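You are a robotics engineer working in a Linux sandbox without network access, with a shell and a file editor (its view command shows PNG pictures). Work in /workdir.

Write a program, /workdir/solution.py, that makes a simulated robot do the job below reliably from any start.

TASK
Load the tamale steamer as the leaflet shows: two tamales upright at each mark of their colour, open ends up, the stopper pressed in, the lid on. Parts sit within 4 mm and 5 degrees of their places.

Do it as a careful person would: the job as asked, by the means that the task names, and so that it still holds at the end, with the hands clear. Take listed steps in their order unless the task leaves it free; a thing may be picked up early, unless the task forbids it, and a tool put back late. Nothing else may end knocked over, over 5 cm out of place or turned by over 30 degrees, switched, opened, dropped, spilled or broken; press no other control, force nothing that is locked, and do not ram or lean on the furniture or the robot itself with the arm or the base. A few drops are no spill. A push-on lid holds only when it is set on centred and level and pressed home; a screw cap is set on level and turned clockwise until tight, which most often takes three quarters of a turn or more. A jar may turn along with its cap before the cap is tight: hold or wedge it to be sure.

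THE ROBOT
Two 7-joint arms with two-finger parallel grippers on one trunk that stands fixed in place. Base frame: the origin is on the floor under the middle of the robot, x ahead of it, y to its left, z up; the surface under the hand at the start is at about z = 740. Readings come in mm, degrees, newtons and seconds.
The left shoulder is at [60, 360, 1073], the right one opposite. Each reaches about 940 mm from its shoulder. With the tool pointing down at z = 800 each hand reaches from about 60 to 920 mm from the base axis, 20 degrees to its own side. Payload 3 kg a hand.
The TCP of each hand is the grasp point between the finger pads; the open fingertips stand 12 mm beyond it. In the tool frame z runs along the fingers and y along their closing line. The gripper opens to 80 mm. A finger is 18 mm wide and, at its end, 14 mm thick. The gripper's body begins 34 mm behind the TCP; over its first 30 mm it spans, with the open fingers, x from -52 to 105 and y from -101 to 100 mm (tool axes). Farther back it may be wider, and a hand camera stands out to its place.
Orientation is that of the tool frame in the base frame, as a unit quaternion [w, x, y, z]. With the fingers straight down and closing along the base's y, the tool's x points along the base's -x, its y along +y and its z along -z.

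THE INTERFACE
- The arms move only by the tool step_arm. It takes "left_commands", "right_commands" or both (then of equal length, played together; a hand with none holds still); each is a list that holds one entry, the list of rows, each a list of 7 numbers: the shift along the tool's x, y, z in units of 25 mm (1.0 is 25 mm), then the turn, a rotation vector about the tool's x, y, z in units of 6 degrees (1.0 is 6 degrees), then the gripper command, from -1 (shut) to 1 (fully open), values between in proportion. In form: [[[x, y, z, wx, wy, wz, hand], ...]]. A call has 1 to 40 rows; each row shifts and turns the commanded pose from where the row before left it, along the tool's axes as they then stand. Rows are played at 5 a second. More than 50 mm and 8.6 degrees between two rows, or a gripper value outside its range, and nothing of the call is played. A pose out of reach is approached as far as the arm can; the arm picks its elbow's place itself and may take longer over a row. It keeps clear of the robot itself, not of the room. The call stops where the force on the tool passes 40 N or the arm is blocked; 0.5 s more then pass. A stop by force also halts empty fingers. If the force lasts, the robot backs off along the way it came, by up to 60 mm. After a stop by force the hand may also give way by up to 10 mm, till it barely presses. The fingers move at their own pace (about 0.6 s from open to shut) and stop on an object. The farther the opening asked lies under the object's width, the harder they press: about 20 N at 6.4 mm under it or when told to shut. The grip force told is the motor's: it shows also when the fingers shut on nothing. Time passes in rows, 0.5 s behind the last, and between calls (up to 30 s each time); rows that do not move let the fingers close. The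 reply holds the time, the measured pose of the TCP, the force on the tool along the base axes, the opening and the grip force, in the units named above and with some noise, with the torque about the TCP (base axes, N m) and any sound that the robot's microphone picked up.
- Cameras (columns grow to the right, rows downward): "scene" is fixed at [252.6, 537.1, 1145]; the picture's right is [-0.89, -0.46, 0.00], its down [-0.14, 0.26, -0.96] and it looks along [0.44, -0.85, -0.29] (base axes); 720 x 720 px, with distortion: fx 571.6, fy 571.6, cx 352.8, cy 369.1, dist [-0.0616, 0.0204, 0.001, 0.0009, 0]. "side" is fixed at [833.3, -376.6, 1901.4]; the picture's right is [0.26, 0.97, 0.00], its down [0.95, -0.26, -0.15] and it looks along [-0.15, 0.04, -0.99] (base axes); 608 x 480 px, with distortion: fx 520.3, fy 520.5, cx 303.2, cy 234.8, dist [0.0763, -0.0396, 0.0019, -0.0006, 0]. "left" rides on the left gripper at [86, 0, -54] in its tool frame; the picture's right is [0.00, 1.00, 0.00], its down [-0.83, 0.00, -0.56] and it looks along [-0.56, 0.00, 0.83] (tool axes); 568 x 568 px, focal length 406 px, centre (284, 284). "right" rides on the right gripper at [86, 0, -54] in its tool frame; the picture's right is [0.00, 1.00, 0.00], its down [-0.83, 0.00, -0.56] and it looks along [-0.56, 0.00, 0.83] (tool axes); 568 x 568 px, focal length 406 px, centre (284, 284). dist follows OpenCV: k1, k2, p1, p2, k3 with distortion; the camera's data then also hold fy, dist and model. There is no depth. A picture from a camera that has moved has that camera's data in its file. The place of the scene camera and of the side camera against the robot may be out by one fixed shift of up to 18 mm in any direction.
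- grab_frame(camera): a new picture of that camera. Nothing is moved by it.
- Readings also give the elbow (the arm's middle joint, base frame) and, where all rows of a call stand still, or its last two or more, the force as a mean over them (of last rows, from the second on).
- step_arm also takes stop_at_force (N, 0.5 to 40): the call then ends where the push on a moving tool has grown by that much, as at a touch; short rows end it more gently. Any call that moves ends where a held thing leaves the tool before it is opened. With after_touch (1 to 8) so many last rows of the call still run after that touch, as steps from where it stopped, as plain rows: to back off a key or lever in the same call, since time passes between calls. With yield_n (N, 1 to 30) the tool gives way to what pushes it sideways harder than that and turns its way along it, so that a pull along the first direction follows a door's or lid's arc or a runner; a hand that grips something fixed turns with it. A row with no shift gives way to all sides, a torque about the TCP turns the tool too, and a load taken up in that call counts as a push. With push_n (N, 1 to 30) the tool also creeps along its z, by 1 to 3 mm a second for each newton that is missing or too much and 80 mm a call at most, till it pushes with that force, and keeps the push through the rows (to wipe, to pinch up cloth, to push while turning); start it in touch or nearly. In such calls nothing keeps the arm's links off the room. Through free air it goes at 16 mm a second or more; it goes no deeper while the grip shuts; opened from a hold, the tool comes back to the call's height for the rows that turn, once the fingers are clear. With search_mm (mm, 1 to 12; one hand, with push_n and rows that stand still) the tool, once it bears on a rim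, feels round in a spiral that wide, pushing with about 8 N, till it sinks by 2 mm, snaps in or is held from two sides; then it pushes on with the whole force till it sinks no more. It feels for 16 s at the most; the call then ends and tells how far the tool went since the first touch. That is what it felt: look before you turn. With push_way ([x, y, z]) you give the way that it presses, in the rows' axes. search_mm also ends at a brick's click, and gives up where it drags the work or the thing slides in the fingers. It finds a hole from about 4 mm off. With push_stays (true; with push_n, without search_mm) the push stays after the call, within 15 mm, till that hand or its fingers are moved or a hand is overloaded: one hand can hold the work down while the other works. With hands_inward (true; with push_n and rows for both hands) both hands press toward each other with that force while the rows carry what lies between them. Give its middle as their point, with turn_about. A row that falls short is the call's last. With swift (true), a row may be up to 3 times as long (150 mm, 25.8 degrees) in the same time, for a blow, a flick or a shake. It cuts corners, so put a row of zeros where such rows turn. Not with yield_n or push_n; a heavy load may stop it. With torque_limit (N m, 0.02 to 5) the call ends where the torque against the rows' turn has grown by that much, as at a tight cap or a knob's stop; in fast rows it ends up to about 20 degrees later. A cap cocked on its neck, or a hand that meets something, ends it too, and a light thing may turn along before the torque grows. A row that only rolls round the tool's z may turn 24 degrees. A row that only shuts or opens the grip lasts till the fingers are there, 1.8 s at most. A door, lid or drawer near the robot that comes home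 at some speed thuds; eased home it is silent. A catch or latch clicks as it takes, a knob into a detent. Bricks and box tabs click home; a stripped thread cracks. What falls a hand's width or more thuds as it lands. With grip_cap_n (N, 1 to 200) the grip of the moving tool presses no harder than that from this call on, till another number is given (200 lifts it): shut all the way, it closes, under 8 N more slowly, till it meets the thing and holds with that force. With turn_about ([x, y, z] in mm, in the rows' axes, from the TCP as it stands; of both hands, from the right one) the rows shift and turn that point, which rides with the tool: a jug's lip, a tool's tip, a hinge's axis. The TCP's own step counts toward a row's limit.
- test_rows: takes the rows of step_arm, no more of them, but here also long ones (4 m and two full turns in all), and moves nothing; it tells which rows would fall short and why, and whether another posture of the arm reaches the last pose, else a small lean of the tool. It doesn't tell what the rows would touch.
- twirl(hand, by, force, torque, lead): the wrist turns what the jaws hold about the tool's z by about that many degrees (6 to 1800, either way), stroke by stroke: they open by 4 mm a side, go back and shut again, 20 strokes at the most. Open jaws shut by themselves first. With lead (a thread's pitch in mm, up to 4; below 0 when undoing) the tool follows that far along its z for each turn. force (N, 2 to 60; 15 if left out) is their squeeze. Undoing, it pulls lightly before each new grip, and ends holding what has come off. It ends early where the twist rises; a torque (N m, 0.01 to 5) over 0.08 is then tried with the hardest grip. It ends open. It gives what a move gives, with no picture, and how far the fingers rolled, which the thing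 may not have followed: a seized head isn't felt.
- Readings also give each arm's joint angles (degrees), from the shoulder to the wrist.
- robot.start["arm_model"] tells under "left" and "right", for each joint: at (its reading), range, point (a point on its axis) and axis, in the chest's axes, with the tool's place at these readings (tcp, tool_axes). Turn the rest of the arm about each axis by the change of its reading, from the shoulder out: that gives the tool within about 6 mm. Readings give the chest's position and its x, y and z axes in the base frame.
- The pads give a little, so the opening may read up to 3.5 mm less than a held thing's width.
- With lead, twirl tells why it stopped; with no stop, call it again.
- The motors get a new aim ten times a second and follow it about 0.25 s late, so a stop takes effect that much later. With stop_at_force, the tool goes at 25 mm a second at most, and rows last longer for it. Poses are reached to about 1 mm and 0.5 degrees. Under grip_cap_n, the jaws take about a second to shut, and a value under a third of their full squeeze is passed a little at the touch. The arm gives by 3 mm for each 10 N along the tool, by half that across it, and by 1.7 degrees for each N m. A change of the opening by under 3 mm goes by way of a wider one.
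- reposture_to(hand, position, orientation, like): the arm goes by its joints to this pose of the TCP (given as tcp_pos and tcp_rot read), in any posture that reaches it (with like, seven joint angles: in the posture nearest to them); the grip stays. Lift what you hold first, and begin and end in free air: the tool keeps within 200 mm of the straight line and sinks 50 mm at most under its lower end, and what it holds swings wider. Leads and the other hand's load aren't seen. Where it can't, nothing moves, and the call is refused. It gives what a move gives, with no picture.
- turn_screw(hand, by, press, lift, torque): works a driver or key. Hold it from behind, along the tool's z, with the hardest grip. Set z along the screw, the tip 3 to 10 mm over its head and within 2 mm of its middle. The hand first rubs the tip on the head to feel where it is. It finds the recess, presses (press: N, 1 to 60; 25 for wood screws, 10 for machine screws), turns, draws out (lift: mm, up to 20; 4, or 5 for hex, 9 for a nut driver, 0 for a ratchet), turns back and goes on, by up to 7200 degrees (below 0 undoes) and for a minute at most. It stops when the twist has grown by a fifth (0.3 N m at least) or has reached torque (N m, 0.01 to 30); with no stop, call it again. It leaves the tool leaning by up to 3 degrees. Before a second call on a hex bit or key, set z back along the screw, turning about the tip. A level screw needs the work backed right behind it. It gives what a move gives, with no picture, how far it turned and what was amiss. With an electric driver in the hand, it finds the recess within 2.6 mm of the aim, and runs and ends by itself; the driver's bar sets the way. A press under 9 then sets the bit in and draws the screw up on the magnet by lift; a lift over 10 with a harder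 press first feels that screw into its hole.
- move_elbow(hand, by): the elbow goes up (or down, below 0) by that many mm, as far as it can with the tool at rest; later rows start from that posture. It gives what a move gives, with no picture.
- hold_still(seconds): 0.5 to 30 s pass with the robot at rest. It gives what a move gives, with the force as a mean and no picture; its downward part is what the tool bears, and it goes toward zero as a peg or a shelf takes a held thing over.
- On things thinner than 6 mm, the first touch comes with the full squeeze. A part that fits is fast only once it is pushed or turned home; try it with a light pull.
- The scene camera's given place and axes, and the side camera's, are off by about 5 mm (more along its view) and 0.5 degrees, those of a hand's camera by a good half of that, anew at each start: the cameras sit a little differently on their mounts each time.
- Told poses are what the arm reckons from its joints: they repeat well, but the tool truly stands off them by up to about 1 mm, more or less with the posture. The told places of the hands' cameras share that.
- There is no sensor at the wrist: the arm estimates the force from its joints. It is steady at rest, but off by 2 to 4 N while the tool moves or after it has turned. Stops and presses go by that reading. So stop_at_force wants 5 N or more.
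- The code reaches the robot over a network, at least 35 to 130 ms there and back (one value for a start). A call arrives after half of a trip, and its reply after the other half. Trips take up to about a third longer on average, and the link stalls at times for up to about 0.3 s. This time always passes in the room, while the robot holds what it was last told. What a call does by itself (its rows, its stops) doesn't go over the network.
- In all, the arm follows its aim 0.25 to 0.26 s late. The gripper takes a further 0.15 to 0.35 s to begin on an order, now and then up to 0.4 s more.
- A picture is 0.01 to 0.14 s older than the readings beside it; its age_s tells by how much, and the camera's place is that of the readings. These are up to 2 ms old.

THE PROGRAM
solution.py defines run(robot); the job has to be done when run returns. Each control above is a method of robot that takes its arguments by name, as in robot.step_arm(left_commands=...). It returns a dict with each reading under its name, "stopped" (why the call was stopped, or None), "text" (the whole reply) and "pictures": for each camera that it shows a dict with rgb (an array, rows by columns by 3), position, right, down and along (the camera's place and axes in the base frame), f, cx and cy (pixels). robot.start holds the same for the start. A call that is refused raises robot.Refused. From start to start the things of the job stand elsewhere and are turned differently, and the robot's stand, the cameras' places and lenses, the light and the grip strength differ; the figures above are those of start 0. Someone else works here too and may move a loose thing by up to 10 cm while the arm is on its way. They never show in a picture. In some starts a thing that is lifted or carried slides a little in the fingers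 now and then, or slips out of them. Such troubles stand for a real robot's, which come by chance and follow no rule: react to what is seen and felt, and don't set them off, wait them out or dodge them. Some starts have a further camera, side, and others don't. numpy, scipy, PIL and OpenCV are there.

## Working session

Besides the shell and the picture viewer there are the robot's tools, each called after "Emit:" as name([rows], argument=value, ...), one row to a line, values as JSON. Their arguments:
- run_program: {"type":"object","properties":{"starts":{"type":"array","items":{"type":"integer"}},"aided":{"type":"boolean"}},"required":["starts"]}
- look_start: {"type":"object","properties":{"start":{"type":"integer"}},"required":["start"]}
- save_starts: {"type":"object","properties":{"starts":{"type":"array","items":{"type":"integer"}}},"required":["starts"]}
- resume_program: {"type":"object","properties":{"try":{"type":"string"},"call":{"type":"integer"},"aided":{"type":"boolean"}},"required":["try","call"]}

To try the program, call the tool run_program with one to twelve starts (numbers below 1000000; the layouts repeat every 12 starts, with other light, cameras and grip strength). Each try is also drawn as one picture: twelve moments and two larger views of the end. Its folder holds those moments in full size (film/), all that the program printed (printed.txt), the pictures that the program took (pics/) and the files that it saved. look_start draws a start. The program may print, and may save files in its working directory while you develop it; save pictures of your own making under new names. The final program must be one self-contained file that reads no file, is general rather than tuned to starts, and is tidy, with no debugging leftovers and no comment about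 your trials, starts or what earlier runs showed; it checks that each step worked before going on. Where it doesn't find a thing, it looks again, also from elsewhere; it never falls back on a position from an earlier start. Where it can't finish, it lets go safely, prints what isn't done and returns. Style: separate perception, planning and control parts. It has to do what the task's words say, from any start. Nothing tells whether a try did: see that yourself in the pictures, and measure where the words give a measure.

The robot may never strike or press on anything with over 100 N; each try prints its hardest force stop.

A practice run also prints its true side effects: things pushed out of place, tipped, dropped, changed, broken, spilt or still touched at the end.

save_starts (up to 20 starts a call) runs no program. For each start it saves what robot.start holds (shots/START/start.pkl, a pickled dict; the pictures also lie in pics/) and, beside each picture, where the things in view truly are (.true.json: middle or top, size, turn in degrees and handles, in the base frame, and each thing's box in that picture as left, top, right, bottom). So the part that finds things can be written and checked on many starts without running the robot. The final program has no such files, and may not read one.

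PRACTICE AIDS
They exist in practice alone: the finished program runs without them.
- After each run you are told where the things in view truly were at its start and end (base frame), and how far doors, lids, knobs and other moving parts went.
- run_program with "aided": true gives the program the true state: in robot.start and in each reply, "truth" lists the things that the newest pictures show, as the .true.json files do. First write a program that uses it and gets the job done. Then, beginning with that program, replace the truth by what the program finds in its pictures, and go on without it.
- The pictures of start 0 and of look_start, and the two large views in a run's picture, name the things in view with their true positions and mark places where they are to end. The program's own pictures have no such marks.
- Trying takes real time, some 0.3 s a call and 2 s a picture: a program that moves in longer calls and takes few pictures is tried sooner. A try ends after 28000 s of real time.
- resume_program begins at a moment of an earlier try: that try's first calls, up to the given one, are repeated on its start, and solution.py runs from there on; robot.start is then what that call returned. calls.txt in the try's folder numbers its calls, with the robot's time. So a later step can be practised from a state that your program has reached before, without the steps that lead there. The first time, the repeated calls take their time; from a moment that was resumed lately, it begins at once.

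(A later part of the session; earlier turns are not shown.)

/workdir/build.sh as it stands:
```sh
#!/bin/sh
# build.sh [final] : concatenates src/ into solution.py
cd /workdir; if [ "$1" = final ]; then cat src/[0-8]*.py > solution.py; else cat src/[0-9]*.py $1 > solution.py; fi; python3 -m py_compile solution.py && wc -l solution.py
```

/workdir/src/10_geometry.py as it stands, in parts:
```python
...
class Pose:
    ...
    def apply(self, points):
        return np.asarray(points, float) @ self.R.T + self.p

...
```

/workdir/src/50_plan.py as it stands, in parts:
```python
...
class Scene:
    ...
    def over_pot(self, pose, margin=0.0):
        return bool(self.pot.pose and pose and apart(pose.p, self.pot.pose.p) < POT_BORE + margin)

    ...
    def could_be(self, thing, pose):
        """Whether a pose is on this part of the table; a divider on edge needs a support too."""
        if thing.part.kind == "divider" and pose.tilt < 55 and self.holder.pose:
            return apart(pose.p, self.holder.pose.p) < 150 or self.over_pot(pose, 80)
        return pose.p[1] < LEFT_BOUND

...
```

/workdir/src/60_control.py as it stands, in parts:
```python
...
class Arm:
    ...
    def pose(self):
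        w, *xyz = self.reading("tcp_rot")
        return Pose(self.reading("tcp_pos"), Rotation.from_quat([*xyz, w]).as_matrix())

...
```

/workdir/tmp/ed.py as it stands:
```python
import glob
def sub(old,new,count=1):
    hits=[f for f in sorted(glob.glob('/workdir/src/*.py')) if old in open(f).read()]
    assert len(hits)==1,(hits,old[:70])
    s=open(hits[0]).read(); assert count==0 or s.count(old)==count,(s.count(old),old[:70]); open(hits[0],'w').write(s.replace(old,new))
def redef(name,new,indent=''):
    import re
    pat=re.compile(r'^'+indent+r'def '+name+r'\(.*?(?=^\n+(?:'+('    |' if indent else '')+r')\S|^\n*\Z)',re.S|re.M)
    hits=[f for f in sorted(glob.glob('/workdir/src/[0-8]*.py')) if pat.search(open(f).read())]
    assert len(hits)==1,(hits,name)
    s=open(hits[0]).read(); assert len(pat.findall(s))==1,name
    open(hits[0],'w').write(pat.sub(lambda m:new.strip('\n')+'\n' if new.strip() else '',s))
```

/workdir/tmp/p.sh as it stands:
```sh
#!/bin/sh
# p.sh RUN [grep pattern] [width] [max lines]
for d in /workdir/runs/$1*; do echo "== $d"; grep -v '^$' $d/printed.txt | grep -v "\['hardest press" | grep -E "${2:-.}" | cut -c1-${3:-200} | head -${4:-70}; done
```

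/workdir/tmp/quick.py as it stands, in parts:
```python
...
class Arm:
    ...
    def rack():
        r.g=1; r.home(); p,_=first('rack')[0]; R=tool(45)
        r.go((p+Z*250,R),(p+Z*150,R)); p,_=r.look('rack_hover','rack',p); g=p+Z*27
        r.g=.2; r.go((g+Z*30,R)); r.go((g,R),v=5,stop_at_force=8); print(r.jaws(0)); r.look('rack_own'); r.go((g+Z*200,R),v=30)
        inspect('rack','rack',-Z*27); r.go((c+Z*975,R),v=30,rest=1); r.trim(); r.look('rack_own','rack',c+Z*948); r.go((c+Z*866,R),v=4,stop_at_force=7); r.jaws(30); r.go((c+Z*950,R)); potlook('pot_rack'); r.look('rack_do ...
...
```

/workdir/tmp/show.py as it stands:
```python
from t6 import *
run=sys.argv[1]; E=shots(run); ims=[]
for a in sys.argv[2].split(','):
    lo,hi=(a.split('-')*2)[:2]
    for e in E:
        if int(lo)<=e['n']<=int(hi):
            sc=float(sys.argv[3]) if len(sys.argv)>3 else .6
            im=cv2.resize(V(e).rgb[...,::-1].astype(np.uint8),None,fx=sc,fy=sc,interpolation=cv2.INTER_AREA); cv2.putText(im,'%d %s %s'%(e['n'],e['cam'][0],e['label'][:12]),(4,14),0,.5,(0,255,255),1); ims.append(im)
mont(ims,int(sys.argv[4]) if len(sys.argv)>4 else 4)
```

```bash
cd /workdir; cat src/60_control.py; sed -n '/^class Evidence/,$p' src/40_find.py | tail -n +10
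```

```text
# ======================================================================================
# Control
# ======================================================================================

STILL = np.zeros(6)


class Trouble(Exception):
    """A step didn't go as planned."""


class FellShort(Trouble):
    """The arm couldn't follow to the pose that was asked."""


class Arm:
    """Moves one hand, keeps track of what it holds and takes its pictures."""

    def __init__(self, robot, side, readings, scene):
        self.robot, self.side, self.readings = robot, side, readings
        self.planner = Planner(ArmModel(robot.start, side), scene, HOME[OTHER[side]].p)
        self.opening, self.thing, self.grip, self.grip_gap = 80.0, None, None, 0.0
        picture = robot.start["pictures"][side]
        on_hand = self.pose.inverse() * camera_pose(picture)
        self.camera = Camera(on_hand, table_tint([picture]), np.zeros(6))
        view = View(picture, self.camera, self.pose.p, self.gap)
        fit([view], [], view.hand, np.zeros(6), 30, calibrate=True)
        self.camera = self.camera._replace(mount=view.mount)

    def reading(self, name):
        return self.readings[f"{self.side}_{name}"]

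    @property
    def pose(self):
        w, *xyz = self.reading("tcp_rot")
        return Pose(self.reading("tcp_pos"), Rotation.from_quat([*xyz, w]).as_matrix())

    @property
    def gap(self):
        return self.reading("finger_gap")

    def note(self, reply):
        """Takes in a reply; tells whether the call ended at a touch."""
        before = self.pose
        self.readings.update(reply)
        stopped = reply["stopped"] or ""
        if self.thing:
            self.thing.pose = self.pose * self.grip
            if "left the tool" in stopped or self.gap < 0.4 * self.grip_gap:
                back = before.p - self.pose.p
                self.thing.pose += unit(back) * min(norm(back) / 2, 60)
                self.thing = self.grip = None
                raise Trouble(f"it slipped out of the {self.side} hand")
        if stopped and "as was asked" not in stopped:
            raise Trouble(f"the {self.side} arm was stopped: {stopped}")
        return bool(stopped)

    def play(self, steps, **options):
        """Plays steps (shift and turn in the tool's axes); tells whether a touch ended them."""
        rows = [[*map(float, step / vec(25, 25, 25, 6, 6, 6)), self.opening / 40 - 1] for step in steps]
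        return any(self.note(self.robot.step_arm(**{f"{self.side}_commands": [rows[i:i + 40]]}, **options))
                   for i in range(0, len(rows), 40))

    def steps_through(self, way, stride):
        here, steps = self.pose, []
        for goal in way:
            change = here.inverse() * goal
            swing = turn_vector(change.R)
            count = int(np.ceil(max(norm(change.p) / stride, norm(swing) / 8) - 1e-6))
            steps += [np.concatenate([turn(-swing * i / count) @ change.p, swing]) / count
                      for i in range(count)]
            here = goal
        return steps

    def move(self, *way, stride=40.0, rest=0):
        """Goes through these poses, at most stride mm a row, then rests for some rows."""
        self.play(self.steps_through(way, stride) + [STILL] * rest)
        if not alike(self.pose, way[-1], 8, 4) and alike(self.pose, way[-1], 20, 4):
            self.play(self.steps_through(way[-1:], stride) + [STILL] * rest)
        if not alike(self.pose, way[-1], 8, 4):
            raise FellShort(f"the {self.side} hand fell short of its aim")

    def settle(self, goal):
        """Trims away what is left of the distance to a pose."""
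        for _ in range(4):
            if alike(self.pose, goal, 0.6, 0.35):
                break
            miss = self.pose.inverse() * goal
            self.play([0.6 * np.concatenate([miss.p, turn_vector(miss.R)]), STILL])

    def travel(self, goal, rest=0):
        """Goes to a pose by a clear route, untwisting the arm if that stops it on the way."""
        def follow_route():
            gap = max(self.gap, self.opening)
            self.move(*self.planner.route(self.pose, goal, gap, self.thing, self.grip), rest=rest)

        try:
            follow_route()
        except FellShort:
            if not self.twisted():
                raise
            self.untwist()
            follow_route()

    def feel(self, goal, force, stride=5.0):
        """Goes toward a pose until something resists; returns by how much that held it back."""
        touched = self.play(self.steps_through([goal], stride) + [STILL], stop_at_force=force)
        return norm(goal.p - self.pose.p) if touched or not alike(self.pose, goal, 8, 4) else 0.0

    def rise(self, by, stride=40.0):
        self.move(self.pose + Z * by, stride=stride)

    def withdraw(self, by):
        """Draws the fingers back along their length, then up."""
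        behind = self.pose * Pose(Z * -by)
        self.move(behind, behind + Z * by, stride=25)

    def set_jaws(self, opening):
        self.opening = min(opening, 80.0)
        self.play([STILL])

    def close_on(self, thing, widths):
        """Grips a thing and checks by the finger gap that it is between the pads."""
        self.set_jaws(0)
        if not widths[0] <= self.gap <= widths[1]:
            raise Trouble(f"the fingers closed to {self.gap:.0f} mm, not on the {thing.part.name}")
        grip = self.pose.inverse() * thing.pose
        self.thing, self.grip, self.grip_gap = thing, grip, self.gap

    def release(self, clearance):
        self.thing = self.grip = None
        self.set_jaws(self.gap + clearance)

    def look(self, goal=None):
        """A picture from the given pose, or from where the hand rests."""
        if goal:
            self.opening = self.opening if self.thing else 80.0
            self.travel(goal, rest=2)
        picture = self.robot.grab_frame(camera=self.side)["pictures"][self.side]
        return View(picture, self.camera, self.pose.p, self.gap)

    def park(self):
        """Takes the empty hand out of the way."""
        if self.thing is None and norm(self.pose.p - HOME[self.side].p) > 20:
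            self.travel(HOME[self.side])
        if self.twisted(45 if self.thing else 20):
            self.untwist()

    def twisted(self, swing=45):
        """Whether the elbow has swung aside by more than this or the wrist has flipped over."""
        angles = self.reading("joint angles")
        return abs(angles[2]) > swing or abs(angles[4]) > 110

    def untwist(self):
        """Brings the elbow up and the wrist back, in free air high over the table."""
        clear = self.pose.at_height(max(self.pose.p[2], 1080))
        with suppress(FellShort):
            self.move(clear)
        solution = self.planner.model.solve(clear) or self.planner.model.solve(HOME[self.side])
        x, y, z, w = map(float, Rotation.from_matrix(clear.R).as_quat())
        self.note(self.robot.reposture_to(hand=self.side, position=clear.p.tolist(),
                                          orientation=[w, x, y, z], like=solution[0].tolist()))


        self.edges = np.clip((edges - 0.7 * np.roll(edges, 4, -1)) / 0.04 - 0.2, 0, 1)
        self.view, self.colour, self.horizon = view, colour, view.horizon * view.clear
        self.wide_edges = self.edges

    def loosen(self, pixels):
        """Lets an edge count from this far away."""
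        grown = cv2.dilate(self.edges, np.ones((2 * int(pixels / 2) + 1,) * 2, np.uint8))
        self.wide_edges = cv2.GaussianBlur(grown, (0, 0), pixels / 2)

    def cells(self, points):
        pixels = np.clip(np.rint(self.view.project(points)), 0, len(self.colour) - 1).astype(int)
        return pixels[..., 1], pixels[..., 0]

    def shown_colour(self, points):
        """Whether each point is open to view, and how much it has the part's colour there."""
        cells = self.cells(points)
        shows = self.horizon[cells] + 6 > self.view.depth(points)
        return shows, self.colour[cells] * shows

    def rate(self, bodies):
        """How well each body, given by its corners, agrees with the picture."""
        pixels = np.float32(self.view.project(bodies))
        extreme = np.argmax(self.COMPASS @ pixels.transpose(0, 2, 1), axis=2)[..., None]
        corners, pixels = (np.take_along_axis(values, extreme, 1) for values in (bodies, pixels))
        sides, steps = (np.roll(values, -1, 1) - values for values in (corners, pixels))
        points = corners[:, :, None] + sides[:, :, None] * vec(1, 3, 5, 7)[:, None] / 8
        normal = np.rint(np.arctan2(-steps[..., :1], steps[..., 1:]) * 8 / np.pi).astype(int) % 8
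        lengths = np.linalg.norm(steps, axis=2, keepdims=True) + 1e-6
        weights = self.shown_colour(points)[0] * lengths / (4 * lengths.sum(1, keepdims=True))
        on_edge = np.sum(weights * self.wide_edges[(*self.cells(points), normal)], (1, 2))
        inside = points + (bodies.mean(1)[:, None, None] - points) * vec(0.2, 0.6, 0.3, 0.5)[:, None]
        coloured = np.sum(weights * self.colour[self.cells(inside)], (1, 2))
        return (on_edge + 0.1) * (coloured + 0.1) / (weights.sum((1, 2)) + 0.3) ** 2


def guess_any_pose(part, views, middle, radius, distances, colour=likeness):
    """Likely poses of a part that may lie askew: random ones, of which the best are varied in turn."""
    chance = np.random.default_rng(0)
    pictures = [Evidence(view, colour(part, view)) for view in views]
    corners = part.shape[-1].corners
    corners = corners[::max(1, len(corners) // 70)]
    places = at_height(middle, TABLE + 110) + chance.uniform(-1, 1, (200000, 3)) * vec(radius, radius, 110)
    shows, colours = np.sum([picture.shown_colour(places) for picture in pictures], axis=0)
    odds = (colours / (shows + 0.5)) ** 6 * (distances(places) > -3) + 1e-9
    places = chance.choice(places, 30000, p=odds / odds.sum())
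    turns = Rotation.random(len(places), chance).as_matrix()
    for scatter in (12, 10, 8, 6, 5, 4, 3, 2):
        cores = places[:, None] + 0.6 * corners[::len(corners) // 7] @ turns.transpose(0, 2, 1)
        free = np.minimum(distances(cores.reshape(-1, 3)).reshape(len(places), -1), cores[..., 2] - TABLE)
        ratings = np.exp(np.minimum(free + 2, 0).mean(1) / 2)
        for picture in pictures:
            picture.loosen(scatter)
            for batch in np.array_split(np.arange(len(places)), len(places) // 1000 + 1):
                ratings[batch] *= picture.rate(corners @ turns[batch].transpose(0, 2, 1) + places[batch, None])
        order = np.argsort(-ratings)
        kinds = np.hstack([places / 16, abs(turns[:, :, 2]) * 3])[order].astype(int)
        best = order[np.sort(np.unique(kinds, axis=0, return_index=True)[1])[:2 * scatter ** 2]]
        leaders = [Pose(places[i], turns[i]) for i in best[:6]]
        parents = np.resize(best, 6000)
        changes = chance.normal(0, scatter / 2, (len(parents), 6))
        changes[:len(best)] = 0
        places = places[parents] + changes[:, :3]
        levers = [np.linalg.norm(np.cross(corners, axis), axis=1).max() for axis in np.eye(3)]
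        turns = turns[parents] @ turn(np.degrees(changes[:, 3:] / levers))
    return leaders
```

```bash
cd /workdir/tmp; python3 - <<'EOF'
from ed import *
sub('''        """Whether a pose is on this part of the table; a divider on edge needs a support too."""
''','''        """Whether a pose is on this part of the table; a divider on edge needs a support too."""
        if self.rack.seated and self.over_pot(pose) and pose.apply(thing.skin)[:, 2].min() < TABLE + 15:
            return False
''')
sub('''"""Whether a pose is on this part of the table; a divider on edge needs a support too."""''','''"""Rules out poses through the rack, off this part of the table, or on edge with no support."""''')
EOF
cat t25.py; cd ..; ./build.sh
```

```text
from t6 import *
from multiprocessing import Pool
def one(run):
  E=shots(run); out=[]
  for a,b in list(zip(E,E[1:])):
    r=b['read']; sc=scene_of(b); th=next((t for t in sc.parts if t.part.name==b['step']),None)
    if a['label']=='view_from_the_side' and b['label']=='lower_into_pot':
        s,v=V(a),V(b); hand=Pose(r['right_tcp_pos'],q2R(r['right_tcp_rot']))
        s.eye+=sc.pot.pose.p-fit([s],POT.shape,sc.pot.pose,vec(5,5,5,0,0,0),10).pose.p; s.hide_hand(hand,r['right_finger_gap']); W=[s,v]
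    elif b['label']=='present_divider':
        hand=Pose(r['left_tcp_pos'],q2R(r['left_tcp_rot'])); W=[V(b)]; W[0].hide_hand(hand,1.6)
    else: continue
    grip=hand.inverse()*th.pose; t0=time.time()
    f0=best_fit(fit(W,th.part.shape,th.pose,SLIDE,k,hand) for k in (8,24)); F=[fit(W,th.part.shape,hand.turned(Y*k)*grip,SLIDE,9,hand) for k in range(-48,49,8)]
    out.append('%s %d/%d'%(th.part.name[:1],100*f0.support,100*max(f.support for f in F if not alike(f.pose,f0.pose,2,2))))
  print(run[-3:],*out,'%.1fs'%(time.time()-t0))
with Pool(2) as p: p.map(one,[d.split('/')[-1] for d in sorted(glob.glob('../runs/038_*')+glob.glob('../runs/040_*')) if '216' not in d],1)
2186 solution.py
```

Emit:
run_program(starts=[216,228,220,221,222,223,224,225], aided=true)

```text
start 216: the program ran to its end; ended at 1397 s after 713 calls; force stops 0; side effects: none; picture: runs/042_start216/film.png
truly, at the start (base frame, mm): steaming rack middle [652.0, -23.0, 769.0], turned -86.0 degrees; wide divider middle [744.0, 98.0, 788.0], turned 2.0 degrees; narrow divider middle [742.0, 146.0, 788.0], turned 2.0 degrees; banana leaf tamale middle [611.0, -501.0, 760.0], turned -107.0 degrees; banana leaf tamale middle [711.0, -613.0, 760.0], turned -111.0 degrees; corn husk tamale middle [589.0, -568.0, 760.0], turned -108.0 degrees; corn husk tamale middle [543.0, -700.0, 760.0], turned -110.0 degrees; banana leaf tamale middle [566.0, -632.0, 760.0], turned -107.0 degrees; banana leaf tamale middle [666.0, -743.0, 760.0], turned -111.0 degrees; corn husk tamale middle [734.0, -545.0, 760.0], turned -108.0 degrees; corn husk tamale middle [688.0, -677.0, 760.0], turned -110.0 degrees; steamer lid middle [897.0, -59.0, 766.0], turned -92.0 degrees; filler stopper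 middle [481.0, -144.0, 754.0], turned 4.0 degrees; divider holder middle [743.0, 122.0, 751.0], turned 2.0 degrees; steamer pot middle [747.0, -290.0, 820.0], turned -90.0 degrees; cone strainer middle [160.0, -695.0, 765.0], turned -180.0 degrees
truly, at the end (base frame, mm): steaming rack middle [764.0, -290.0, 773.0], turned -76.0 degrees; wide divider middle [764.0, -290.0, 816.0], turned -90.0 degrees; narrow divider middle [764.0, -290.0, 816.0], turned 180.0 degrees; banana leaf tamale middle [706.0, -264.0, 828.0], turned 135.0 degrees; banana leaf tamale middle [822.0, -314.0, 828.0], turned 135.0 degrees; corn husk tamale middle [789.0, -232.0, 828.0], turned 44.0 degrees; corn husk tamale middle [739.0, -347.0, 828.0], turned 45.0 degrees; banana leaf tamale middle [740.0, -231.0, 828.0], turned 134.0 degrees; banana leaf tamale middle [787.0, -347.0, 828.0], turned 135.0 degrees; corn husk tamale middle [823.0, -265.0, 828.0], turned 44.0 degrees; corn husk tamale middle [706.0, -314.0, 828.0], turned 45.0 degrees; steamer lid middle [764.0, -290.0, 918.0], turned -61.0 degrees; filler stopper middle [638.0, -289.0, 792.0], turned -76.0 degrees; crank nut middle [545.0, 330.0, 748.0], turned -90.0 degrees; corn hopper middle [650.0, 320.0, 767.0], turned -90.0 degrees

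start 228: the program ran to its end; ended at 1387 s after 710 calls; force stops 0; side effects: none; picture: runs/042_start228/film.png
truly, at the start (base frame, mm): steaming rack middle [652.0, -23.0, 769.0], turned -86.0 degrees; wide divider middle [744.0, 98.0, 788.0], turned 2.0 degrees; narrow divider middle [742.0, 146.0, 788.0], turned 2.0 degrees; banana leaf tamale middle [611.0, -501.0, 760.0], turned -107.0 degrees; banana leaf tamale middle [711.0, -613.0, 760.0], turned -111.0 degrees; corn husk tamale middle [589.0, -568.0, 760.0], turned -108.0 degrees; corn husk tamale middle [543.0, -700.0, 760.0], turned -110.0 degrees; banana leaf tamale middle [566.0, -632.0, 760.0], turned -107.0 degrees; banana leaf tamale middle [666.0, -743.0, 760.0], turned -111.0 degrees; corn husk tamale middle [734.0, -545.0, 760.0], turned -108.0 degrees; corn husk tamale middle [688.0, -677.0, 760.0], turned -110.0 degrees; steamer lid middle [897.0, -59.0, 766.0], turned -92.0 degrees; filler stopper middle [481.0, -144.0, 754.0], turned 4.0 degrees; divider holder middle [743.0, 122.0, 751.0], turned 2.0 degrees; steamer pot middle [747.0, -290.0, 820.0], turned -90.0 degrees; tamale tray middle [638.0, -622.0, 746.0], turned -109.0 degrees
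truly, at the end (base frame, mm): steaming rack middle [765.0, -289.0, 773.0], turned -77.0 degrees; wide divider middle [765.0, -290.0, 816.0], turned -90.0 degrees; narrow divider middle [765.0, -289.0, 816.0], turned 180.0 degrees; banana leaf tamale middle [708.0, -266.0, 828.0], turned 135.0 degrees; banana leaf tamale middle [823.0, -314.0, 828.0], turned 136.0 degrees; corn husk tamale middle [790.0, -231.0, 828.0], turned 44.0 degrees; corn husk tamale middle [741.0, -347.0, 828.0], turned 44.0 degrees; banana leaf tamale middle [740.0, -231.0, 828.0], turned 134.0 degrees; banana leaf tamale middle [790.0, -347.0, 828.0], turned 134.0 degrees; corn husk tamale middle [824.0, -265.0, 828.0], turned 44.0 degrees; corn husk tamale middle [708.0, -314.0, 828.0], turned 45.0 degrees; steamer lid middle [766.0, -290.0, 918.0], turned -106.0 degrees; filler stopper middle [640.0, -289.0, 792.0], turned -76.0 degrees; corn hopper middle [650.0, 320.0, 767.0], turned -90.0 degrees

start 220: the program ran to its end; ended at 1304 s after 687 calls; force stops 0; side effects: none; picture: runs/042_start220/film.png
truly, at the start (base frame, mm): steaming rack middle [655.0, -5.0, 769.0], turned -90.0 degrees; wide divider middle [708.0, 138.0, 788.0], turned 16.0 degrees; narrow divider middle [695.0, 185.0, 788.0], turned 16.0 degrees; banana leaf tamale middle [595.0, -448.0, 760.0], turned -103.0 degrees; banana leaf tamale middle [702.0, -552.0, 760.0], turned -107.0 degrees; corn husk tamale middle [577.0, -516.0, 760.0], turned -104.0 degrees; corn husk tamale middle [542.0, -651.0, 760.0], turned -106.0 degrees; banana leaf tamale middle [560.0, -582.0, 760.0], turned -103.0 degrees; banana leaf tamale middle [667.0, -685.0, 760.0], turned -107.0 degrees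; corn husk tamale middle [721.0, -482.0, 760.0], turned -104.0 degrees; corn husk tamale middle [685.0, -618.0, 760.0], turned -106.0 degrees; steamer lid middle [891.0, -18.0, 766.0], turned -89.0 degrees; filler stopper middle [584.0, -160.0, 754.0], turned 157.0 degrees; divider holder middle [701.0, 161.0, 751.0], turned 16.0 degrees; steamer pot middle [747.0, -240.0, 820.0], turned -90.0 degrees; cone strainer middle [160.0, -645.0, 765.0], turned -180.0 degrees
truly, at the end (base frame, mm): steaming rack middle [765.0, -240.0, 773.0], turned -61.0 degrees; wide divider middle [763.0, -242.0, 816.0], turned -90.0 degrees; narrow divider middle [764.0, -241.0, 816.0], turned 180.0 degrees; banana leaf tamale middle [704.0, -217.0, 828.0], turned 136.0 degrees; banana leaf tamale middle [821.0, -267.0, 828.0], turned 135.0 degrees; corn husk tamale middle [788.0, -185.0, 828.0], turned 45.0 degrees; corn husk tamale middle [705.0, -267.0, 828.0], turned 45.0 degrees; banana leaf tamale middle [738.0, -184.0, 828.0], turned 136.0 degrees; banana leaf tamale middle [787.0, -300.0, 828.0], turned 135.0 degrees; corn husk tamale middle [821.0, -218.0, 828.0], turned 44.0 degrees; corn husk tamale middle [739.0, -300.0, 828.0], turned 45.0 degrees; steamer lid middle [763.0, -242.0, 918.0], turned -96.0 degrees; filler stopper middle [637.0, -242.0, 792.0], turned 157.0 degrees; crank nut middle [545.0, 380.0, 748.0], turned -90.0 degrees; mill crank middle [547.0, 493.0, 777.0], turned -87.0 degrees; corn hopper middle [650.0, 370.0, 767.0], turned -90.0 degrees

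start 221: the program ran to its end; ended at 1380 s after 729 calls; force stops 0; side effects: none; picture: runs/042_start221/film.png
truly, at the start (base frame, mm): steaming rack middle [538.0, 71.0, 769.0], turned 43.0 degrees; wide divider middle [785.0, 145.0, 788.0], turned -1.0 degrees; narrow divider middle [786.0, 193.0, 788.0], turned -1.0 degrees; banana leaf tamale middle [611.0, -485.0, 760.0], turned -85.0 degrees; banana leaf tamale middle [745.0, -552.0, 760.0], turned -89.0 degrees; corn husk tamale middle [615.0, -555.0, 760.0], turned -86.0 degrees; corn husk tamale middle [621.0, -694.0, 760.0], turned -88.0 degrees; banana leaf tamale middle [618.0, -623.0, 760.0], turned -85.0 degrees; banana leaf tamale middle [751.0, -689.0, 760.0], turned -89.0 degrees; corn husk tamale middle [741.0, -480.0, 760.0], turned -86.0 degrees; corn husk tamale middle [748.0, -620.0, 760.0], turned -88.0 degrees; steamer lid middle [881.0, -14.0, 766.0], turned -92.0 degrees; filler stopper middle [545.0, -223.0, 754.0], turned 56.0 degrees; steamer pot middle [747.0, -240.0, 820.0], turned -90.0 degrees; divider holder middle [786.0, 169.0, 751.0], turned -1.0 degrees
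truly, at the end (base frame, mm): steaming rack middle [765.0, -240.0, 773.0], turned 37.0 degrees; wide divider middle [765.0, -240.0, 816.0], turned -90.0 degrees; narrow divider middle [765.0, -239.0, 816.0], turned -180.0 degrees; banana leaf tamale middle [708.0, -214.0, 828.0], turned 135.0 degrees; banana leaf tamale middle [741.0, -182.0, 828.0], turned 135.0 degrees; corn husk tamale middle [822.0, -216.0, 828.0], turned 45.0 degrees; corn husk tamale middle [706.0, -264.0, 828.0], turned 46.0 degrees; banana leaf tamale middle [822.0, -264.0, 828.0], turned 136.0 degrees; banana leaf tamale middle [789.0, -297.0, 828.0], turned 136.0 degrees; corn husk tamale middle [790.0, -183.0, 828.0], turned 45.0 degrees; corn husk tamale middle [741.0, -296.0, 828.0], turned 45.0 degrees; steamer lid middle [765.0, -240.0, 918.0], turned -99.0 degrees; filler stopper middle [639.0, -240.0, 792.0], turned 50.0 degrees; crank nut middle [545.0, 380.0, 748.0], turned -90.0 degrees; corn hopper middle [650.0, 370.0, 767.0], turned -90.0 degrees

start 222: the program ran to its end; ended at 1214 s after 646 calls; force stops 0; side effects: none; picture: runs/042_start222/film.png
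truly, at the start (base frame, mm): steaming rack middle [441.0, -23.0, 769.0], turned 9.0 degrees; wide divider middle [777.0, 141.0, 788.0], turned -5.0 degrees; narrow divider middle [781.0, 189.0, 788.0], turned -5.0 degrees; banana leaf tamale middle [621.0, -455.0, 760.0], turned -115.0 degrees; banana leaf tamale middle [704.0, -578.0, 760.0], turned -119.0 degrees; corn husk tamale middle [590.0, -517.0, 760.0], turned -116.0 degrees; corn husk tamale middle [526.0, -642.0, 760.0], turned -118.0 degrees; banana leaf tamale middle [559.0, -578.0, 760.0], turned -115.0 degrees; banana leaf tamale middle [642.0, -701.0, 760.0], turned -119.0 degrees; corn husk tamale middle [737.0, -514.0, 760.0], turned -116.0 degrees; corn husk tamale middle [674.0, -639.0, 760.0], turned -118.0 degrees; steamer lid middle [833.0, 1.0, 766.0], turned -88.0 degrees; filler stopper middle [549.0, -209.0, 754.0], turned 165.0 degrees
truly, at the end (base frame, mm): steaming rack middle [765.0, -240.0, 773.0], turned 19.0 degrees; wide divider middle [765.0, -239.0, 816.0], turned -90.0 degrees; narrow divider middle [765.0, -239.0, 816.0], turned -180.0 degrees; banana leaf tamale middle [707.0, -215.0, 828.0], turned 135.0 degrees; banana leaf tamale middle [825.0, -263.0, 828.0], turned 137.0 degrees; corn husk tamale middle [791.0, -182.0, 828.0], turned 43.0 degrees; corn husk tamale middle [741.0, -298.0, 828.0], turned 46.0 degrees; banana leaf tamale middle [741.0, -181.0, 828.0], turned 135.0 degrees; banana leaf tamale middle [790.0, -297.0, 828.0], turned 135.0 degrees; corn husk tamale middle [824.0, -215.0, 828.0], turned 44.0 degrees; corn husk tamale middle [708.0, -264.0, 828.0], turned 46.0 degrees; steamer lid middle [765.0, -240.0, 918.0], turned -112.0 degrees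; filler stopper middle [640.0, -239.0, 792.0], turned 86.0 degrees; crank nut middle [545.0, 380.0, 748.0], turned -90.0 degrees; mill crank middle [547.0, 493.0, 777.0], turned -87.0 degrees; corn hopper middle [650.0, 370.0, 767.0], turned -90.0 degrees

start 223: the program ran to its end; ended at 1285 s after 663 calls; force stops 0; side effects: none; picture: runs/042_start223/film.png
truly, at the start (base frame, mm): steaming rack middle [655.0, -5.0, 769.0], turned -90.0 degrees; wide divider middle [660.0, 131.0, 788.0], turned 12.0 degrees; narrow divider middle [650.0, 178.0, 788.0], turned 12.0 degrees; banana leaf tamale middle [574.0, -448.0, 760.0], turned -82.0 degrees; banana leaf tamale middle [710.0, -507.0, 760.0], turned -86.0 degrees; corn husk tamale middle [581.0, -517.0, 760.0], turned -83.0 degrees; corn husk tamale middle [594.0, -657.0, 760.0], turned -85.0 degrees; banana leaf tamale middle [587.0, -585.0, 760.0], turned -82.0 degrees; banana leaf tamale middle [724.0, -645.0, 760.0], turned -86.0 degrees; corn husk tamale middle [703.0, -436.0, 760.0], turned -83.0 degrees; corn husk tamale middle [717.0, -575.0, 760.0], turned -85.0 degrees; steamer lid middle [878.0, 7.0, 766.0], turned -88.0 degrees; filler stopper middle [525.0, -73.0, 754.0], turned -61.0 degrees; juice funnel middle [150.0, -795.0, 771.0], turned -180.0 degrees; cone strainer middle [160.0, -645.0, 765.0], turned -180.0 degrees; divider holder middle [655.0, 154.0, 751.0], turned 12.0 degrees
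truly, at the end (base frame, mm): steaming rack middle [765.0, -239.0, 773.0], turned -79.0 degrees; wide divider middle [765.0, -238.0, 816.0], turned -90.0 degrees; narrow divider middle [764.0, -238.0, 816.0], turned -180.0 degrees; banana leaf tamale middle [706.0, -215.0, 828.0], turned 135.0 degrees; banana leaf tamale middle [741.0, -181.0, 828.0], turned 135.0 degrees; corn husk tamale middle [823.0, -214.0, 828.0], turned 45.0 degrees; corn husk tamale middle [707.0, -264.0, 828.0], turned 46.0 degrees; banana leaf tamale middle [823.0, -264.0, 828.0], turned 135.0 degrees; banana leaf tamale middle [789.0, -297.0, 828.0], turned 135.0 degrees; corn husk tamale middle [790.0, -181.0, 828.0], turned 44.0 degrees; corn husk tamale middle [741.0, -296.0, 828.0], turned 46.0 degrees; steamer lid middle [765.0, -239.0, 918.0], turned -110.0 degrees; filler stopper middle [639.0, -239.0, 792.0], turned -161.0 degrees; crank nut middle [545.0, 380.0, 748.0], turned -90.0 degrees; corn hopper middle [650.0, 370.0, 767.0], turned -90.0 degrees; tamale tray middle [648.0, -546.0, 746.0], turned -84.0 degrees

start 224: the program ran to its end; ended at 1323 s after 662 calls; force stops 0; side effects: none; picture: runs/042_start224/film.png
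truly, at the start (base frame, mm): steaming rack middle [655.0, -5.0, 769.0], turned -90.0 degrees; wide divider middle [678.0, 140.0, 788.0], turned 14.0 degrees; narrow divider middle [666.0, 186.0, 788.0], turned 14.0 degrees; banana leaf tamale middle [568.0, -472.0, 760.0], turned -76.0 degrees; banana leaf tamale middle [710.0, -517.0, 760.0], turned -80.0 degrees; corn husk tamale middle [582.0, -541.0, 760.0], turned -77.0 degrees; corn husk tamale middle [610.0, -678.0, 760.0], turned -79.0 degrees; banana leaf tamale middle [596.0, -607.0, 760.0], turned -76.0 degrees; banana leaf tamale middle [738.0, -652.0, 760.0], turned -80.0 degrees; corn husk tamale middle [696.0, -447.0, 760.0], turned -77.0 degrees; corn husk tamale middle [724.0, -584.0, 760.0], turned -79.0 degrees; steamer lid middle [870.0, -16.0, 766.0], turned -89.0 degrees; filler stopper middle [516.0, -189.0, 754.0], turned 64.0 degrees; cone strainer middle [160.0, -645.0, 765.0], turned -180.0 degrees
truly, at the end (base frame, mm): steaming rack middle [765.0, -240.0, 773.0], turned -80.0 degrees; wide divider middle [767.0, -239.0, 816.0], turned -90.0 degrees; narrow divider middle [767.0, -240.0, 816.0], turned 180.0 degrees; banana leaf tamale middle [708.0, -214.0, 828.0], turned 135.0 degrees; banana leaf tamale middle [742.0, -181.0, 828.0], turned 135.0 degrees; corn husk tamale middle [825.0, -216.0, 828.0], turned 46.0 degrees; corn husk tamale middle [709.0, -264.0, 828.0], turned 45.0 degrees; banana leaf tamale middle [825.0, -263.0, 828.0], turned 135.0 degrees; banana leaf tamale middle [791.0, -298.0, 828.0], turned 136.0 degrees; corn husk tamale middle [791.0, -182.0, 828.0], turned 45.0 degrees; corn husk tamale middle [741.0, -298.0, 828.0], turned 45.0 degrees; steamer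 lid middle [767.0, -240.0, 918.0], turned -95.0 degrees; filler stopper middle [640.0, -239.0, 792.0], turned -16.0 degrees; corn hopper middle [650.0, 370.0, 767.0], turned -90.0 degrees; feed worm middle [685.0, 490.0, 765.0], turned -90.0 degrees

start 225: the program ran to its end; ended at 1248 s after 662 calls; force stops 0; side effects: none; picture: runs/042_start225/film.png
truly, at the start (base frame, mm): steaming rack middle [396.0, -89.0, 769.0], turned -1.0 degrees; wide divider middle [818.0, 134.0, 788.0], turned 9.0 degrees; narrow divider middle [811.0, 181.0, 788.0], turned 9.0 degrees; banana leaf tamale middle [613.0, -451.0, 760.0], turned -102.0 degrees; banana leaf tamale middle [721.0, -552.0, 760.0], turned -106.0 degrees; corn husk tamale middle [596.0, -518.0, 760.0], turned -103.0 degrees; corn husk tamale middle [562.0, -654.0, 760.0], turned -105.0 degrees; banana leaf tamale middle [580.0, -584.0, 760.0], turned -102.0 degrees; banana leaf tamale middle [688.0, -686.0, 760.0], turned -106.0 degrees; corn husk tamale middle [739.0, -483.0, 760.0], turned -103.0 degrees; corn husk tamale middle [705.0, -618.0, 760.0], turned -105.0 degrees; steamer lid middle [875.0, -20.0, 766.0], turned -90.0 degrees; filler stopper middle [589.0, -360.0, 754.0], turned 59.0 degrees; cone strainer middle [160.0, -645.0, 765.0], turned -180.0 degrees; steamer pot middle [747.0, -240.0, 820.0], turned -90.0 degrees; tamale tray middle [650.0, -568.0, 746.0], turned -104.0 degrees
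truly, at the end (base frame, mm): steaming rack middle [765.0, -241.0, 773.0], turned 10.0 degrees; wide divider middle [764.0, -240.0, 816.0], turned -90.0 degrees; narrow divider middle [764.0, -239.0, 816.0], turned -180.0 degrees; banana leaf tamale middle [705.0, -216.0, 828.0], turned 136.0 degrees; banana leaf tamale middle [823.0, -263.0, 828.0], turned 138.0 degrees; corn husk tamale middle [788.0, -181.0, 828.0], turned 46.0 degrees; corn husk tamale middle [706.0, -265.0, 828.0], turned 45.0 degrees; banana leaf tamale middle [738.0, -182.0, 828.0], turned 136.0 degrees; banana leaf tamale middle [789.0, -298.0, 828.0], turned 136.0 degrees; corn husk tamale middle [821.0, -215.0, 828.0], turned 45.0 degrees; corn husk tamale middle [741.0, -297.0, 828.0], turned 45.0 degrees; steamer lid middle [764.0, -240.0, 918.0], turned -92.0 degrees; filler stopper middle [638.0, -241.0, 792.0], turned 115.0 degrees; crank nut middle [545.0, 380.0, 748.0], turned -90.0 degrees; mill crank middle [547.0, 493.0, 777.0], turned -87.0 degrees; corn hopper middle [650.0, 370.0, 767.0], turned -90.0 degrees
```

```bash
cd /workdir/tmp; ./p.sh 042 "^Load|^The|^Not|leant|drag|search|felt|False|Error|askew|neighb" 170 14; cp -r ../src src_good_042
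```

```text
== /workdir/runs/042_start216
Loading the banana leaf tamale: it slipped out of the right hand.
  [177 336] judge banana False [-6.   3.2  0. ] [ 0.   0.  -1.7] sup 0.35 pot [ 763.4 -287.9  740.7] 0.1  0.4 ERR [114.1  -8.5 150.1] (110.0 0)
Loading the banana leaf tamale: it slipped out of the right hand.
Loading the banana leaf tamale: it slipped out of the right hand.
  [465 895] felt [ 735.1 -543.4  787.2] left 19.1 yaw -18 pitch 0 open 54
Loading the corn husk tamale: the fingers met something on their way down.
Loading the corn husk tamale: it slipped out of the right hand.
Loading the corn husk tamale: it slipped out of the right hand.
  [674 1304] drag lid [895.9 -57.5 766.1] yaw 1 tilt 0.0 err [-1.1  1.5  0.1] (-92.0 0)
The steamer is loaded.
== /workdir/runs/042_start220
Loading the rack: the fingers closed to 0 mm, not on the rack.
Loading the rack: it slipped out of the right hand.
Loading the corn husk tamale: it slipped out of the right hand.
  [633 1182] drag lid [890.6 -18.5 765.1] yaw 1 tilt 0.0 err [-0.4 -0.5 -0.9] (-89.0 0)
The steamer is loaded.
== /workdir/runs/042_start221
Loading the stopper: the fingers closed to 0 mm, not on the stopper.
Loading the rack: it slipped out of the right hand.
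  [73 128] judge rack False [ 0.3 -0.2  7.5] [-0.3 -1.2 -0. ] sup 0.89 pot [ 765.5 -239.6  741.7] -0.0  0.1 ERR [ 49.1 -68.4 166.7] (47.0 0)
Loading the banana leaf tamale: it slipped out of the right hand.
  [329 605] felt [501.7 -61.  837.9] left 27.9 yaw 155 pitch 50 open 41
  [332 608] felt [500.7  20.2 838.2] left 28.2 yaw 155 pitch 50 open 41
  [335 612] felt [ 440.5 -140.7  837.8] left 27.8 yaw 155 pitch 50 open 41
Loading the corn husk tamale: it slipped out of the right hand.
  [674 1256] drag lid [881.2 -14.5 766.8] yaw 3 tilt 0.0 err [ 0.2 -0.5  0.8] (-92.0 0)
The steamer is loaded.
== /workdir/runs/042_start222
The steamer is loaded.
== /workdir/runs/042_start223
  [613 1174] drag lid [877.    8.  765.9] yaw -1 tilt 0.0 err [-1.   1.  -0.1] (-88.0 0)
The steamer is loaded.
== /workdir/runs/042_start224
Loading the banana leaf tamale: it slipped out of the right hand.
  [224 432] felt [502.  -60.7 838.3] left 28.5 yaw 155 pitch 50 open 41
  [227 435] felt [502.5  20.1 838.3] left 28.5 yaw 155 pitch 50 open 41
  [230 439] felt [ 441.6 -141.1  838.6] left 28.8 yaw 155 pitch 50 open 41
Loading the corn husk tamale: it slipped out of the right hand.
Loading the corn husk tamale: it slipped out of the right hand.
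  [614 1208] drag lid [869.4 -15.9 764.7] yaw 0 tilt 0.0 err [-0.6  0.1 -1.3] (-89.0 0)
The steamer is loaded.
== /workdir/runs/042_start225
  [611 1135] drag lid [874.2 -20.3 765.7] yaw 5 tilt 0.0 err [-0.8 -0.3 -0.3] (-90.0 0)
The steamer is loaded.
== /workdir/runs/042_start228
Loading the rack: the fingers closed to 0 mm, not on the rack.
Loading the banana leaf tamale: it slipped out of the right hand.
Loading the banana leaf tamale: it slipped out of the right hand.
Loading the banana leaf tamale: it slipped out of the right hand.
Loading the corn husk tamale: it slipped out of the right hand.
  [660 1267] drag lid [897.5 -58.5 765.8] yaw -2 tilt 0.0 err [ 0.5  0.5 -0.2] (-92.0 0)
The steamer is loaded.
```

```bash
cd /workdir/tmp; grep -n -A12 -B6 "\[224 432\]" ../runs/042_start224/printed.txt | cut -c1-190; cat ../src/90_dev.py
```

```text
12-  [131 250] STEP banana leaf tamale 6 
13-Loading the banana leaf tamale: it slipped out of the right hand.
14-  [178 344] locate banana [499.5 -59.9 793. ] yaw 64 tilt 0.0 err [-0.5  0.1  1. ] (65.0 0) score 0.82
15-  [187 359] grip banana [ 707.7 -213.7  972.8] yaw 134 tilt 0.3 err [-0.3  0.3  0.8] (135.0 0) [-0.3  0.1 50.2] sup 0.83
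16-  [201 380] judge banana True [0.9 1.1 0. ] [ 0.   0.  -2.1] sup 0.90 pot [ 765.  -239.2  740.1] -0.1  0.0 err [-1.3  0.2  0.1] (135.0 0)
17-  [201 380] STEP banana leaf tamale 5 
18:  [224 432] felt [502.  -60.7 838.3] left 28.5 yaw 155 pitch 50 open 41
19-  [227 435] felt [502.5  20.1 838.3] left 28.5 yaw 155 pitch 50 open 41
20-  [230 439] felt [ 441.6 -141.1  838.6] left 28.8 yaw 155 pitch 50 open 41
21-  [255 486] judge banana True [ 0.4 -1.7  0. ] [0.  0.  1.6] sup 0.95 pot [ 766.  -238.7  740.1] -0.1  0.0 err [-0.4  0.7  0.1] (135.0 0)
22-  [255 486] STEP banana leaf tamale 7 
23-  [312 600] judge banana True [-0.3  2.6  0. ] [ 0.   0.  -0.4] sup 0.93 pot [ 765.6 -238.9  740.1] -0.1  0.0 err [-0.9  0.6  0.1] (135.0 0)
24-  [312 600] STEP banana leaf tamale 4 
25-  [372 717] judge banana True [ 0.7 -1.7  0. ] [0.  0.  2.2] sup 0.95 pot [ 765.9 -238.9  740.1] -0.1  0.0 err [-0.4  0.5  0.1] (136.0 0)
26-  [372 717] STEP corn husk tamale 9 
27-  [432 834] judge corn h True [0.3 1.1 0. ] [ 0.   0.  -0.6] sup 0.95 pot [ 765.8 -239.   740. ] -0.1  0.0 err [-0.1  0.7  0. ] (45.0 0)
28-  [432 834] STEP corn husk tamale 10 
29-  [487 944] judge corn h True [ 0.3 -2.   0. ] [0.  0.  0.2] sup 0.97 pot [ 765.6 -238.7  739.9] -0.1  0.0 err [-0.9  1.5 -0.1] (46.0 0)
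30-  [487 944] STEP corn husk tamale 8 


# ---- DEV ----
import pickle as _pk, traceback as _tb, sys as _sys
np.set_printoptions(precision=1, suppress=True)
LOG = []; _S = {'n': 0, 'truth': [], 'drop': None}; STATE = None; DROP = None; LIMIT = 2600
_NAMES = {'stopper': 'stopper', 'rack': 'steaming rack', 'lid': 'steamer lid', 'wide divider': 'wide', 'narrow divider': 'narrow', 'banana leaf tamale': 'banana', 'corn husk tamale': 'corn husk'}
def _say(*a): print('  [%d %.0f]' % (_S['n'], _S.get('t', 0)), *a)
def _vs(thing):
    part, pose = thing.part, thing.pose
    c = pose.apply(Z * {'rack': 29, 'lid': 26}.get(part.name, 0))
    T = [t for t in _S['truth'] or [] if _NAMES[part.name] in t['name']]
    s = '%s %s yaw %.0f tilt %.1f' % (part.name[:6], c, pose.yaw, pose.tilt)
    if T:
        t = min(T, key=lambda t: norm(t['centre'] - c)); s += ' %s %s (%s %s)' % ('ERR' if norm(c - t['centre']) > 3.2 else 'err', c - t['centre'], t['yaw'], t['tilt'])
    return s
class _Robot:
    def __init__(s, r): s.r = r; s.start = r.start; s.Refused = r.Refused
    def __getattr__(s, k):
        def f(**kw):
            if _S.get('t', 0) > LIMIT: raise SystemError('time limit')
            h = 'left' if 'left_commands' in kw or kw.get('hand') == 'left' else 'right'
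            arm = _S['job'].arms[h] if 'job' in _S else None; fake = False
            if k == 'step_arm' and _S['drop'] and _S['drop'][0] == h and arm.thing:
                rows = kw[h + '_commands'][0]; p = arm.pose; n = 0
                for r in rows:
                    p = p * Pose(vec(*r[:3]) * 25, turn(vec(*r[3:6]) * 6)); _S['drop'][2] += norm(r[:3]) * 25
                    if _S['drop'][1](p.p, _S['drop'][2]): break
                    n += 1
                if n < len(rows):
                    rows = rows + [[0] * 6 + [-1]] * 4; fake = True; _S['drop'] = None
                    kw = {h + '_commands': [(rows[:n] + [r[:6] + [(arm.gap + 16) / 40 - 1] for r in rows[n:n + 4]] + [[0] * 6 + [(arm.gap + 16) / 40 - 1]] * 2)[:40]]}
            r = getattr(s.r, k)(**kw); _S['n'] += 1; _S['t'] = r.get('t', _S.get('t', 0))
            if fake: r = dict(r, stopped='left the tool'); _say('FAKE DROP', r[h + '_tcp_pos'])
            if k == 'grab_frame': _S['truth'] = r.get('truth')
            else:
                ex = [l[:110] for l in r['text'].split('\n') if not l.startswith(('left_', 'right_', 'chest', 't:', 'truth', 'head')) and 'joints allow' not in l and 'as was asked' not in l and 'so far' not in l]
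                if ex or kw.get('stop_at_force', 0) > 12: _say('!!', k, h, r[h + '_tcp_pos'], r[h + '_ft_force'], np.round(r[h + '_joint angles']) if ex and 'snap' not in ex[0] else '', ex)
            return r
        return f
def _wrap(cls, name, after=None, before=None):
    old = getattr(cls, name)
    def new(self, *a, **k):
        before and before(self, *a, **k); r = old(self, *a, **k); after and after(self, r, *a, **k); return r
    setattr(cls, name, new)
def _looked(arm, v, *a, **k):
    st = [f.name for f in _tb.extract_stack() if f.name not in ('new', '_looked', '<lambda>', '<listcomp>', 'look')]; j = _S['job']
    LOG.append(dict(label=st[-1], step=_S.get('step'), n=_S['n'], cams={a.side: (a.camera.on_hand.p, a.camera.on_hand.R, a.camera.tint, a.camera.mount) for a in (j.left, j.right)}, cam=arm.side, truth=_S['truth'], camera=(arm.camera.on_hand.p, arm.camera.on_hand.R, arm.camera.tint, arm.camera.mount),
        things=[(t.part.name, t.pose.p, t.pose.R, t.seated) for t in j.scene.things if t.pose], full=[(t.pose and (t.pose.p, t.pose.R), t.seat and (t.seat.p, t.seat.R), t.seated, t.troubles) for t in j.scene.things],
        tray=j.scene.tray.part and [tuple(s) for s in j.scene.tray.part.solids], read={k: x for k, x in arm.readings.items() if k.startswith(('left_', 'right_'))}))
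_wrap(Arm, 'look', _looked)
def _located(j, r, t, *a):
    s = j.make_out(t, r, t.pose)[0]
    if 'ERR' in _vs(t) or s < .74 or t.troubles: _say('locate', _vs(t), 'score %.2f' % s)
_wrap(Lookout, 'locate', _located)
_wrap(Lookout, 'search', before=lambda j, t: _say('search', t.part.name))
_wrap(Job, 'take_out_neighbour', before=lambda j, t: _say('neighbour', _vs(t)))
_wrap(Job, 'drag', before=lambda j, t: _say('drag', _vs(t)))
_wrap(Lookout, 'measure_grip', lambda j, r, arm, views, *a, **k: ('ERR' in _vs(arm.thing) or arm.thing.troubles) and _say('grip', _vs(arm.thing), arm.grip.p, 'sup %.2f' % fit(views, arm.thing.part.shape, arm.thing.pose, np.zeros(6), 0).support))
_wrap(Lookout, 'calibrate', lambda j, r: _say('pot', j.pot.pose.p, round(j.pot.pose.yaw, 1), j.arms['right'].camera.mount, j.marks.values(), [t.part.name for t in j.scene.things if t.part and not t.pose]))
_wrap(Lookout, 'confirm_pot', lambda j, r, v, s, *a: norm(r.p - j.pot.pose.p) > 2 and _say('confirm', r.p - j.pot.pose.p, 'sup %.2f' % fit([v], s, r, np.zeros(6), 0).support))
_bf = best_fit
def best_fit(f): _S['fit'] = _bf(f); return _S['fit']
def _judged(j, f, t, v):
    f = _S['fit']
    d = j.scene.seat_of(t).inverse() * f.pose
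    if t is _S['thing'] or not t.seated: _say('judge', t.part.name[:6], t.seated, d.p, turn_vector(d.R), 'sup %.2f' % f.support, 'pot', j.pot.pose.p, round(j.pot.pose.yaw, 1), _vs(t).split('tilt')[1] if t.pose else '')
_wrap(Lookout, 'judge', _judged)
_wrap(Lookout, 'make_out_askew', lambda j, r, t, v, rad: _say('askew', rad, '%.2f' % r[0], r[1] and (r[1].p, round(r[1].tilt))))
def _closed(arm, r, t, w):
    n = DROP and DROP(arm, t); _S['drop'] = n and [arm.side, n, 0]
_wrap(Arm, 'close_on', _closed)
_wrap(Arm, 'feel', lambda a, r, g, f, stride=5: stride > 3 and r > 2 and _say('felt', a.pose.p, 'left %.1f yaw %.0f pitch %.0f open %.0f' % (r, hand_yaw(g), 180 - g.tilt, a.gap)))
def _begin(j, t):
    if t is not _S.get('thing'): _say('STEP', t.part.name, j.scene.parts.index(t), t.troubles or '')
    _S['step'] = t.part.name; _S['thing'] = t
_wrap(Job, 'load', before=_begin)
_init = Job.__init__
def _init2(j, robot):
    if STATE:
        _S['n'] = STATE['n']; robot.start = dict(robot.start); robot.start.setdefault('arm_model', STATE['arm_model'])
        if 'left_tcp_pos' not in robot.start: robot.start.update(robot.hold_still(seconds=.5))
        robot.start['pictures'] = {c: robot.grab_frame(camera=c)['pictures'][c] for c in ('left', 'right')}
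    _init(j, robot); _S['job'] = j
    if STATE:
        for a in (j.left, j.right):
            c = STATE['cams'][a.side]; a.camera = Camera(Pose(c[0], c[1]), c[2], c[3]); a.opening = a.gap
        j.scene.tray.part = Part('tray', 'fixture', 'blue', [], [Solid(*s) for s in STATE['tray'] or []])
        for t, (p, s, t.seated, t.troubles) in zip(j.scene.things, STATE['full']): t.pose, t.seat = p and Pose(*p), s and Pose(*s)
        j.lookout.marks = {GREEN_TAMALE.name: [135, 315], CORN_TAMALE.name: [45, 225]}
        j.survey = lambda: True
Job.__init__ = _init2
_run = run
def run(robot):
    try: _run(_Robot(robot))
    except Exception: _tb.print_exc(file=_sys.stdout)
    _pk.dump(LOG, open('log.pkl', 'wb')); print('\n' * 2500)
```

```bash
cd /workdir/tmp; grep -n -m1 "" ../runs/042_start224/calls.txt; awk '{print}' ../runs/042_start224/calls.txt | sed -n '215,262p' | cut -c1-200 | head -50; python3 show.py 042_start224 202-240 .5 3; grep -h "felt.*pitch 50" ../runs/0[34]*/printed.txt | cut -c1-120
```

```text
1:1 3.4 s step_arm
215 413.4 s step_arm
216 413.6 s grab_frame
217 417.2 s step_arm
218 417.3 s grab_frame
219 420.4 s step_arm
220 423.1 s step_arm
221 424.8 s step_arm
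222 426.2 s step_arm
223 430.6 s step_arm
224 431.6 s step_arm
225 432.7 s step_arm
226 434.0 s step_arm
227 435.1 s step_arm
228 436.1 s step_arm
229 437.9 s step_arm
230 438.9 s step_arm
231 440.1 s step_arm
232 441.3 s step_arm
233 442.7 s step_arm
234 449.0 s step_arm
235 449.2 s grab_frame
236 454.1 s step_arm
237 454.2 s grab_frame
238 455.8 s step_arm
239 458.7 s step_arm
240 460.4 s step_arm
241 461.8 s step_arm
242 465.9 s step_arm
243 466.0 s grab_frame
244 467.6 s step_arm
245 468.6 s step_arm
246 473.8 s step_arm
247 474.9 s step_arm
248 475.9 s step_arm
249 478.3 s step_arm
250 479.3 s step_arm
251 480.7 s step_arm
252 482.5 s step_arm
253 483.6 s step_arm
254 485.6 s step_arm
255 485.8 s grab_frame
256 492.4 s step_arm
257 492.6 s grab_frame
258 496.1 s step_arm
259 496.2 s grab_frame
260 499.0 s step_arm
261 501.6 s step_arm
262 502.7 s step_arm
  [297 550] felt [501.9 -60.3 837.2] left 27.2 yaw 155 pitch 50 open 41
  [300 553] felt [502.7  19.3 837.2] left 27.2 yaw 155 pitch 50 open 41
  [303 558] felt [ 442.7 -140.2  837. ] left 27.0 yaw 155 pitch 50 open 41
  [422 780] felt [501.8 -60.3 838. ] left 27.9 yaw 155 pitch 50 open 40
  [425 783] felt [502.7  19.3 838.2] left 28.2 yaw 155 pitch 50 open 40
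  [428 787] felt [ 441.8 -140.3  838.1] left 28.0 yaw 155 pitch 50 open 40
  [272 505] felt [502.3 -60.6 838. ] left 28.2 yaw 155 pitch 50 open 41
  [275 508] felt [501.5  20.2 838. ] left 28.2 yaw 155 pitch 50 open 41
  [278 512] felt [ 441.7 -141.   838. ] left 28.2 yaw 155 pitch 50 open 41
  [329 605] felt [501.7 -61.  837.9] left 27.9 yaw 155 pitch 50 open 41
  [332 608] felt [500.7  20.2 838.2] left 28.2 yaw 155 pitch 50 open 41
  [335 612] felt [ 440.5 -140.7  837.8] left 27.8 yaw 155 pitch 50 open 41
  [224 432] felt [502.  -60.7 838.3] left 28.5 yaw 155 pitch 50 open 41
  [227 435] felt [502.5  20.1 838.3] left 28.5 yaw 155 pitch 50 open 41
  [230 439] felt [ 441.6 -141.1  838.6] left 28.8 yaw 155 pitch 50 open 41
```

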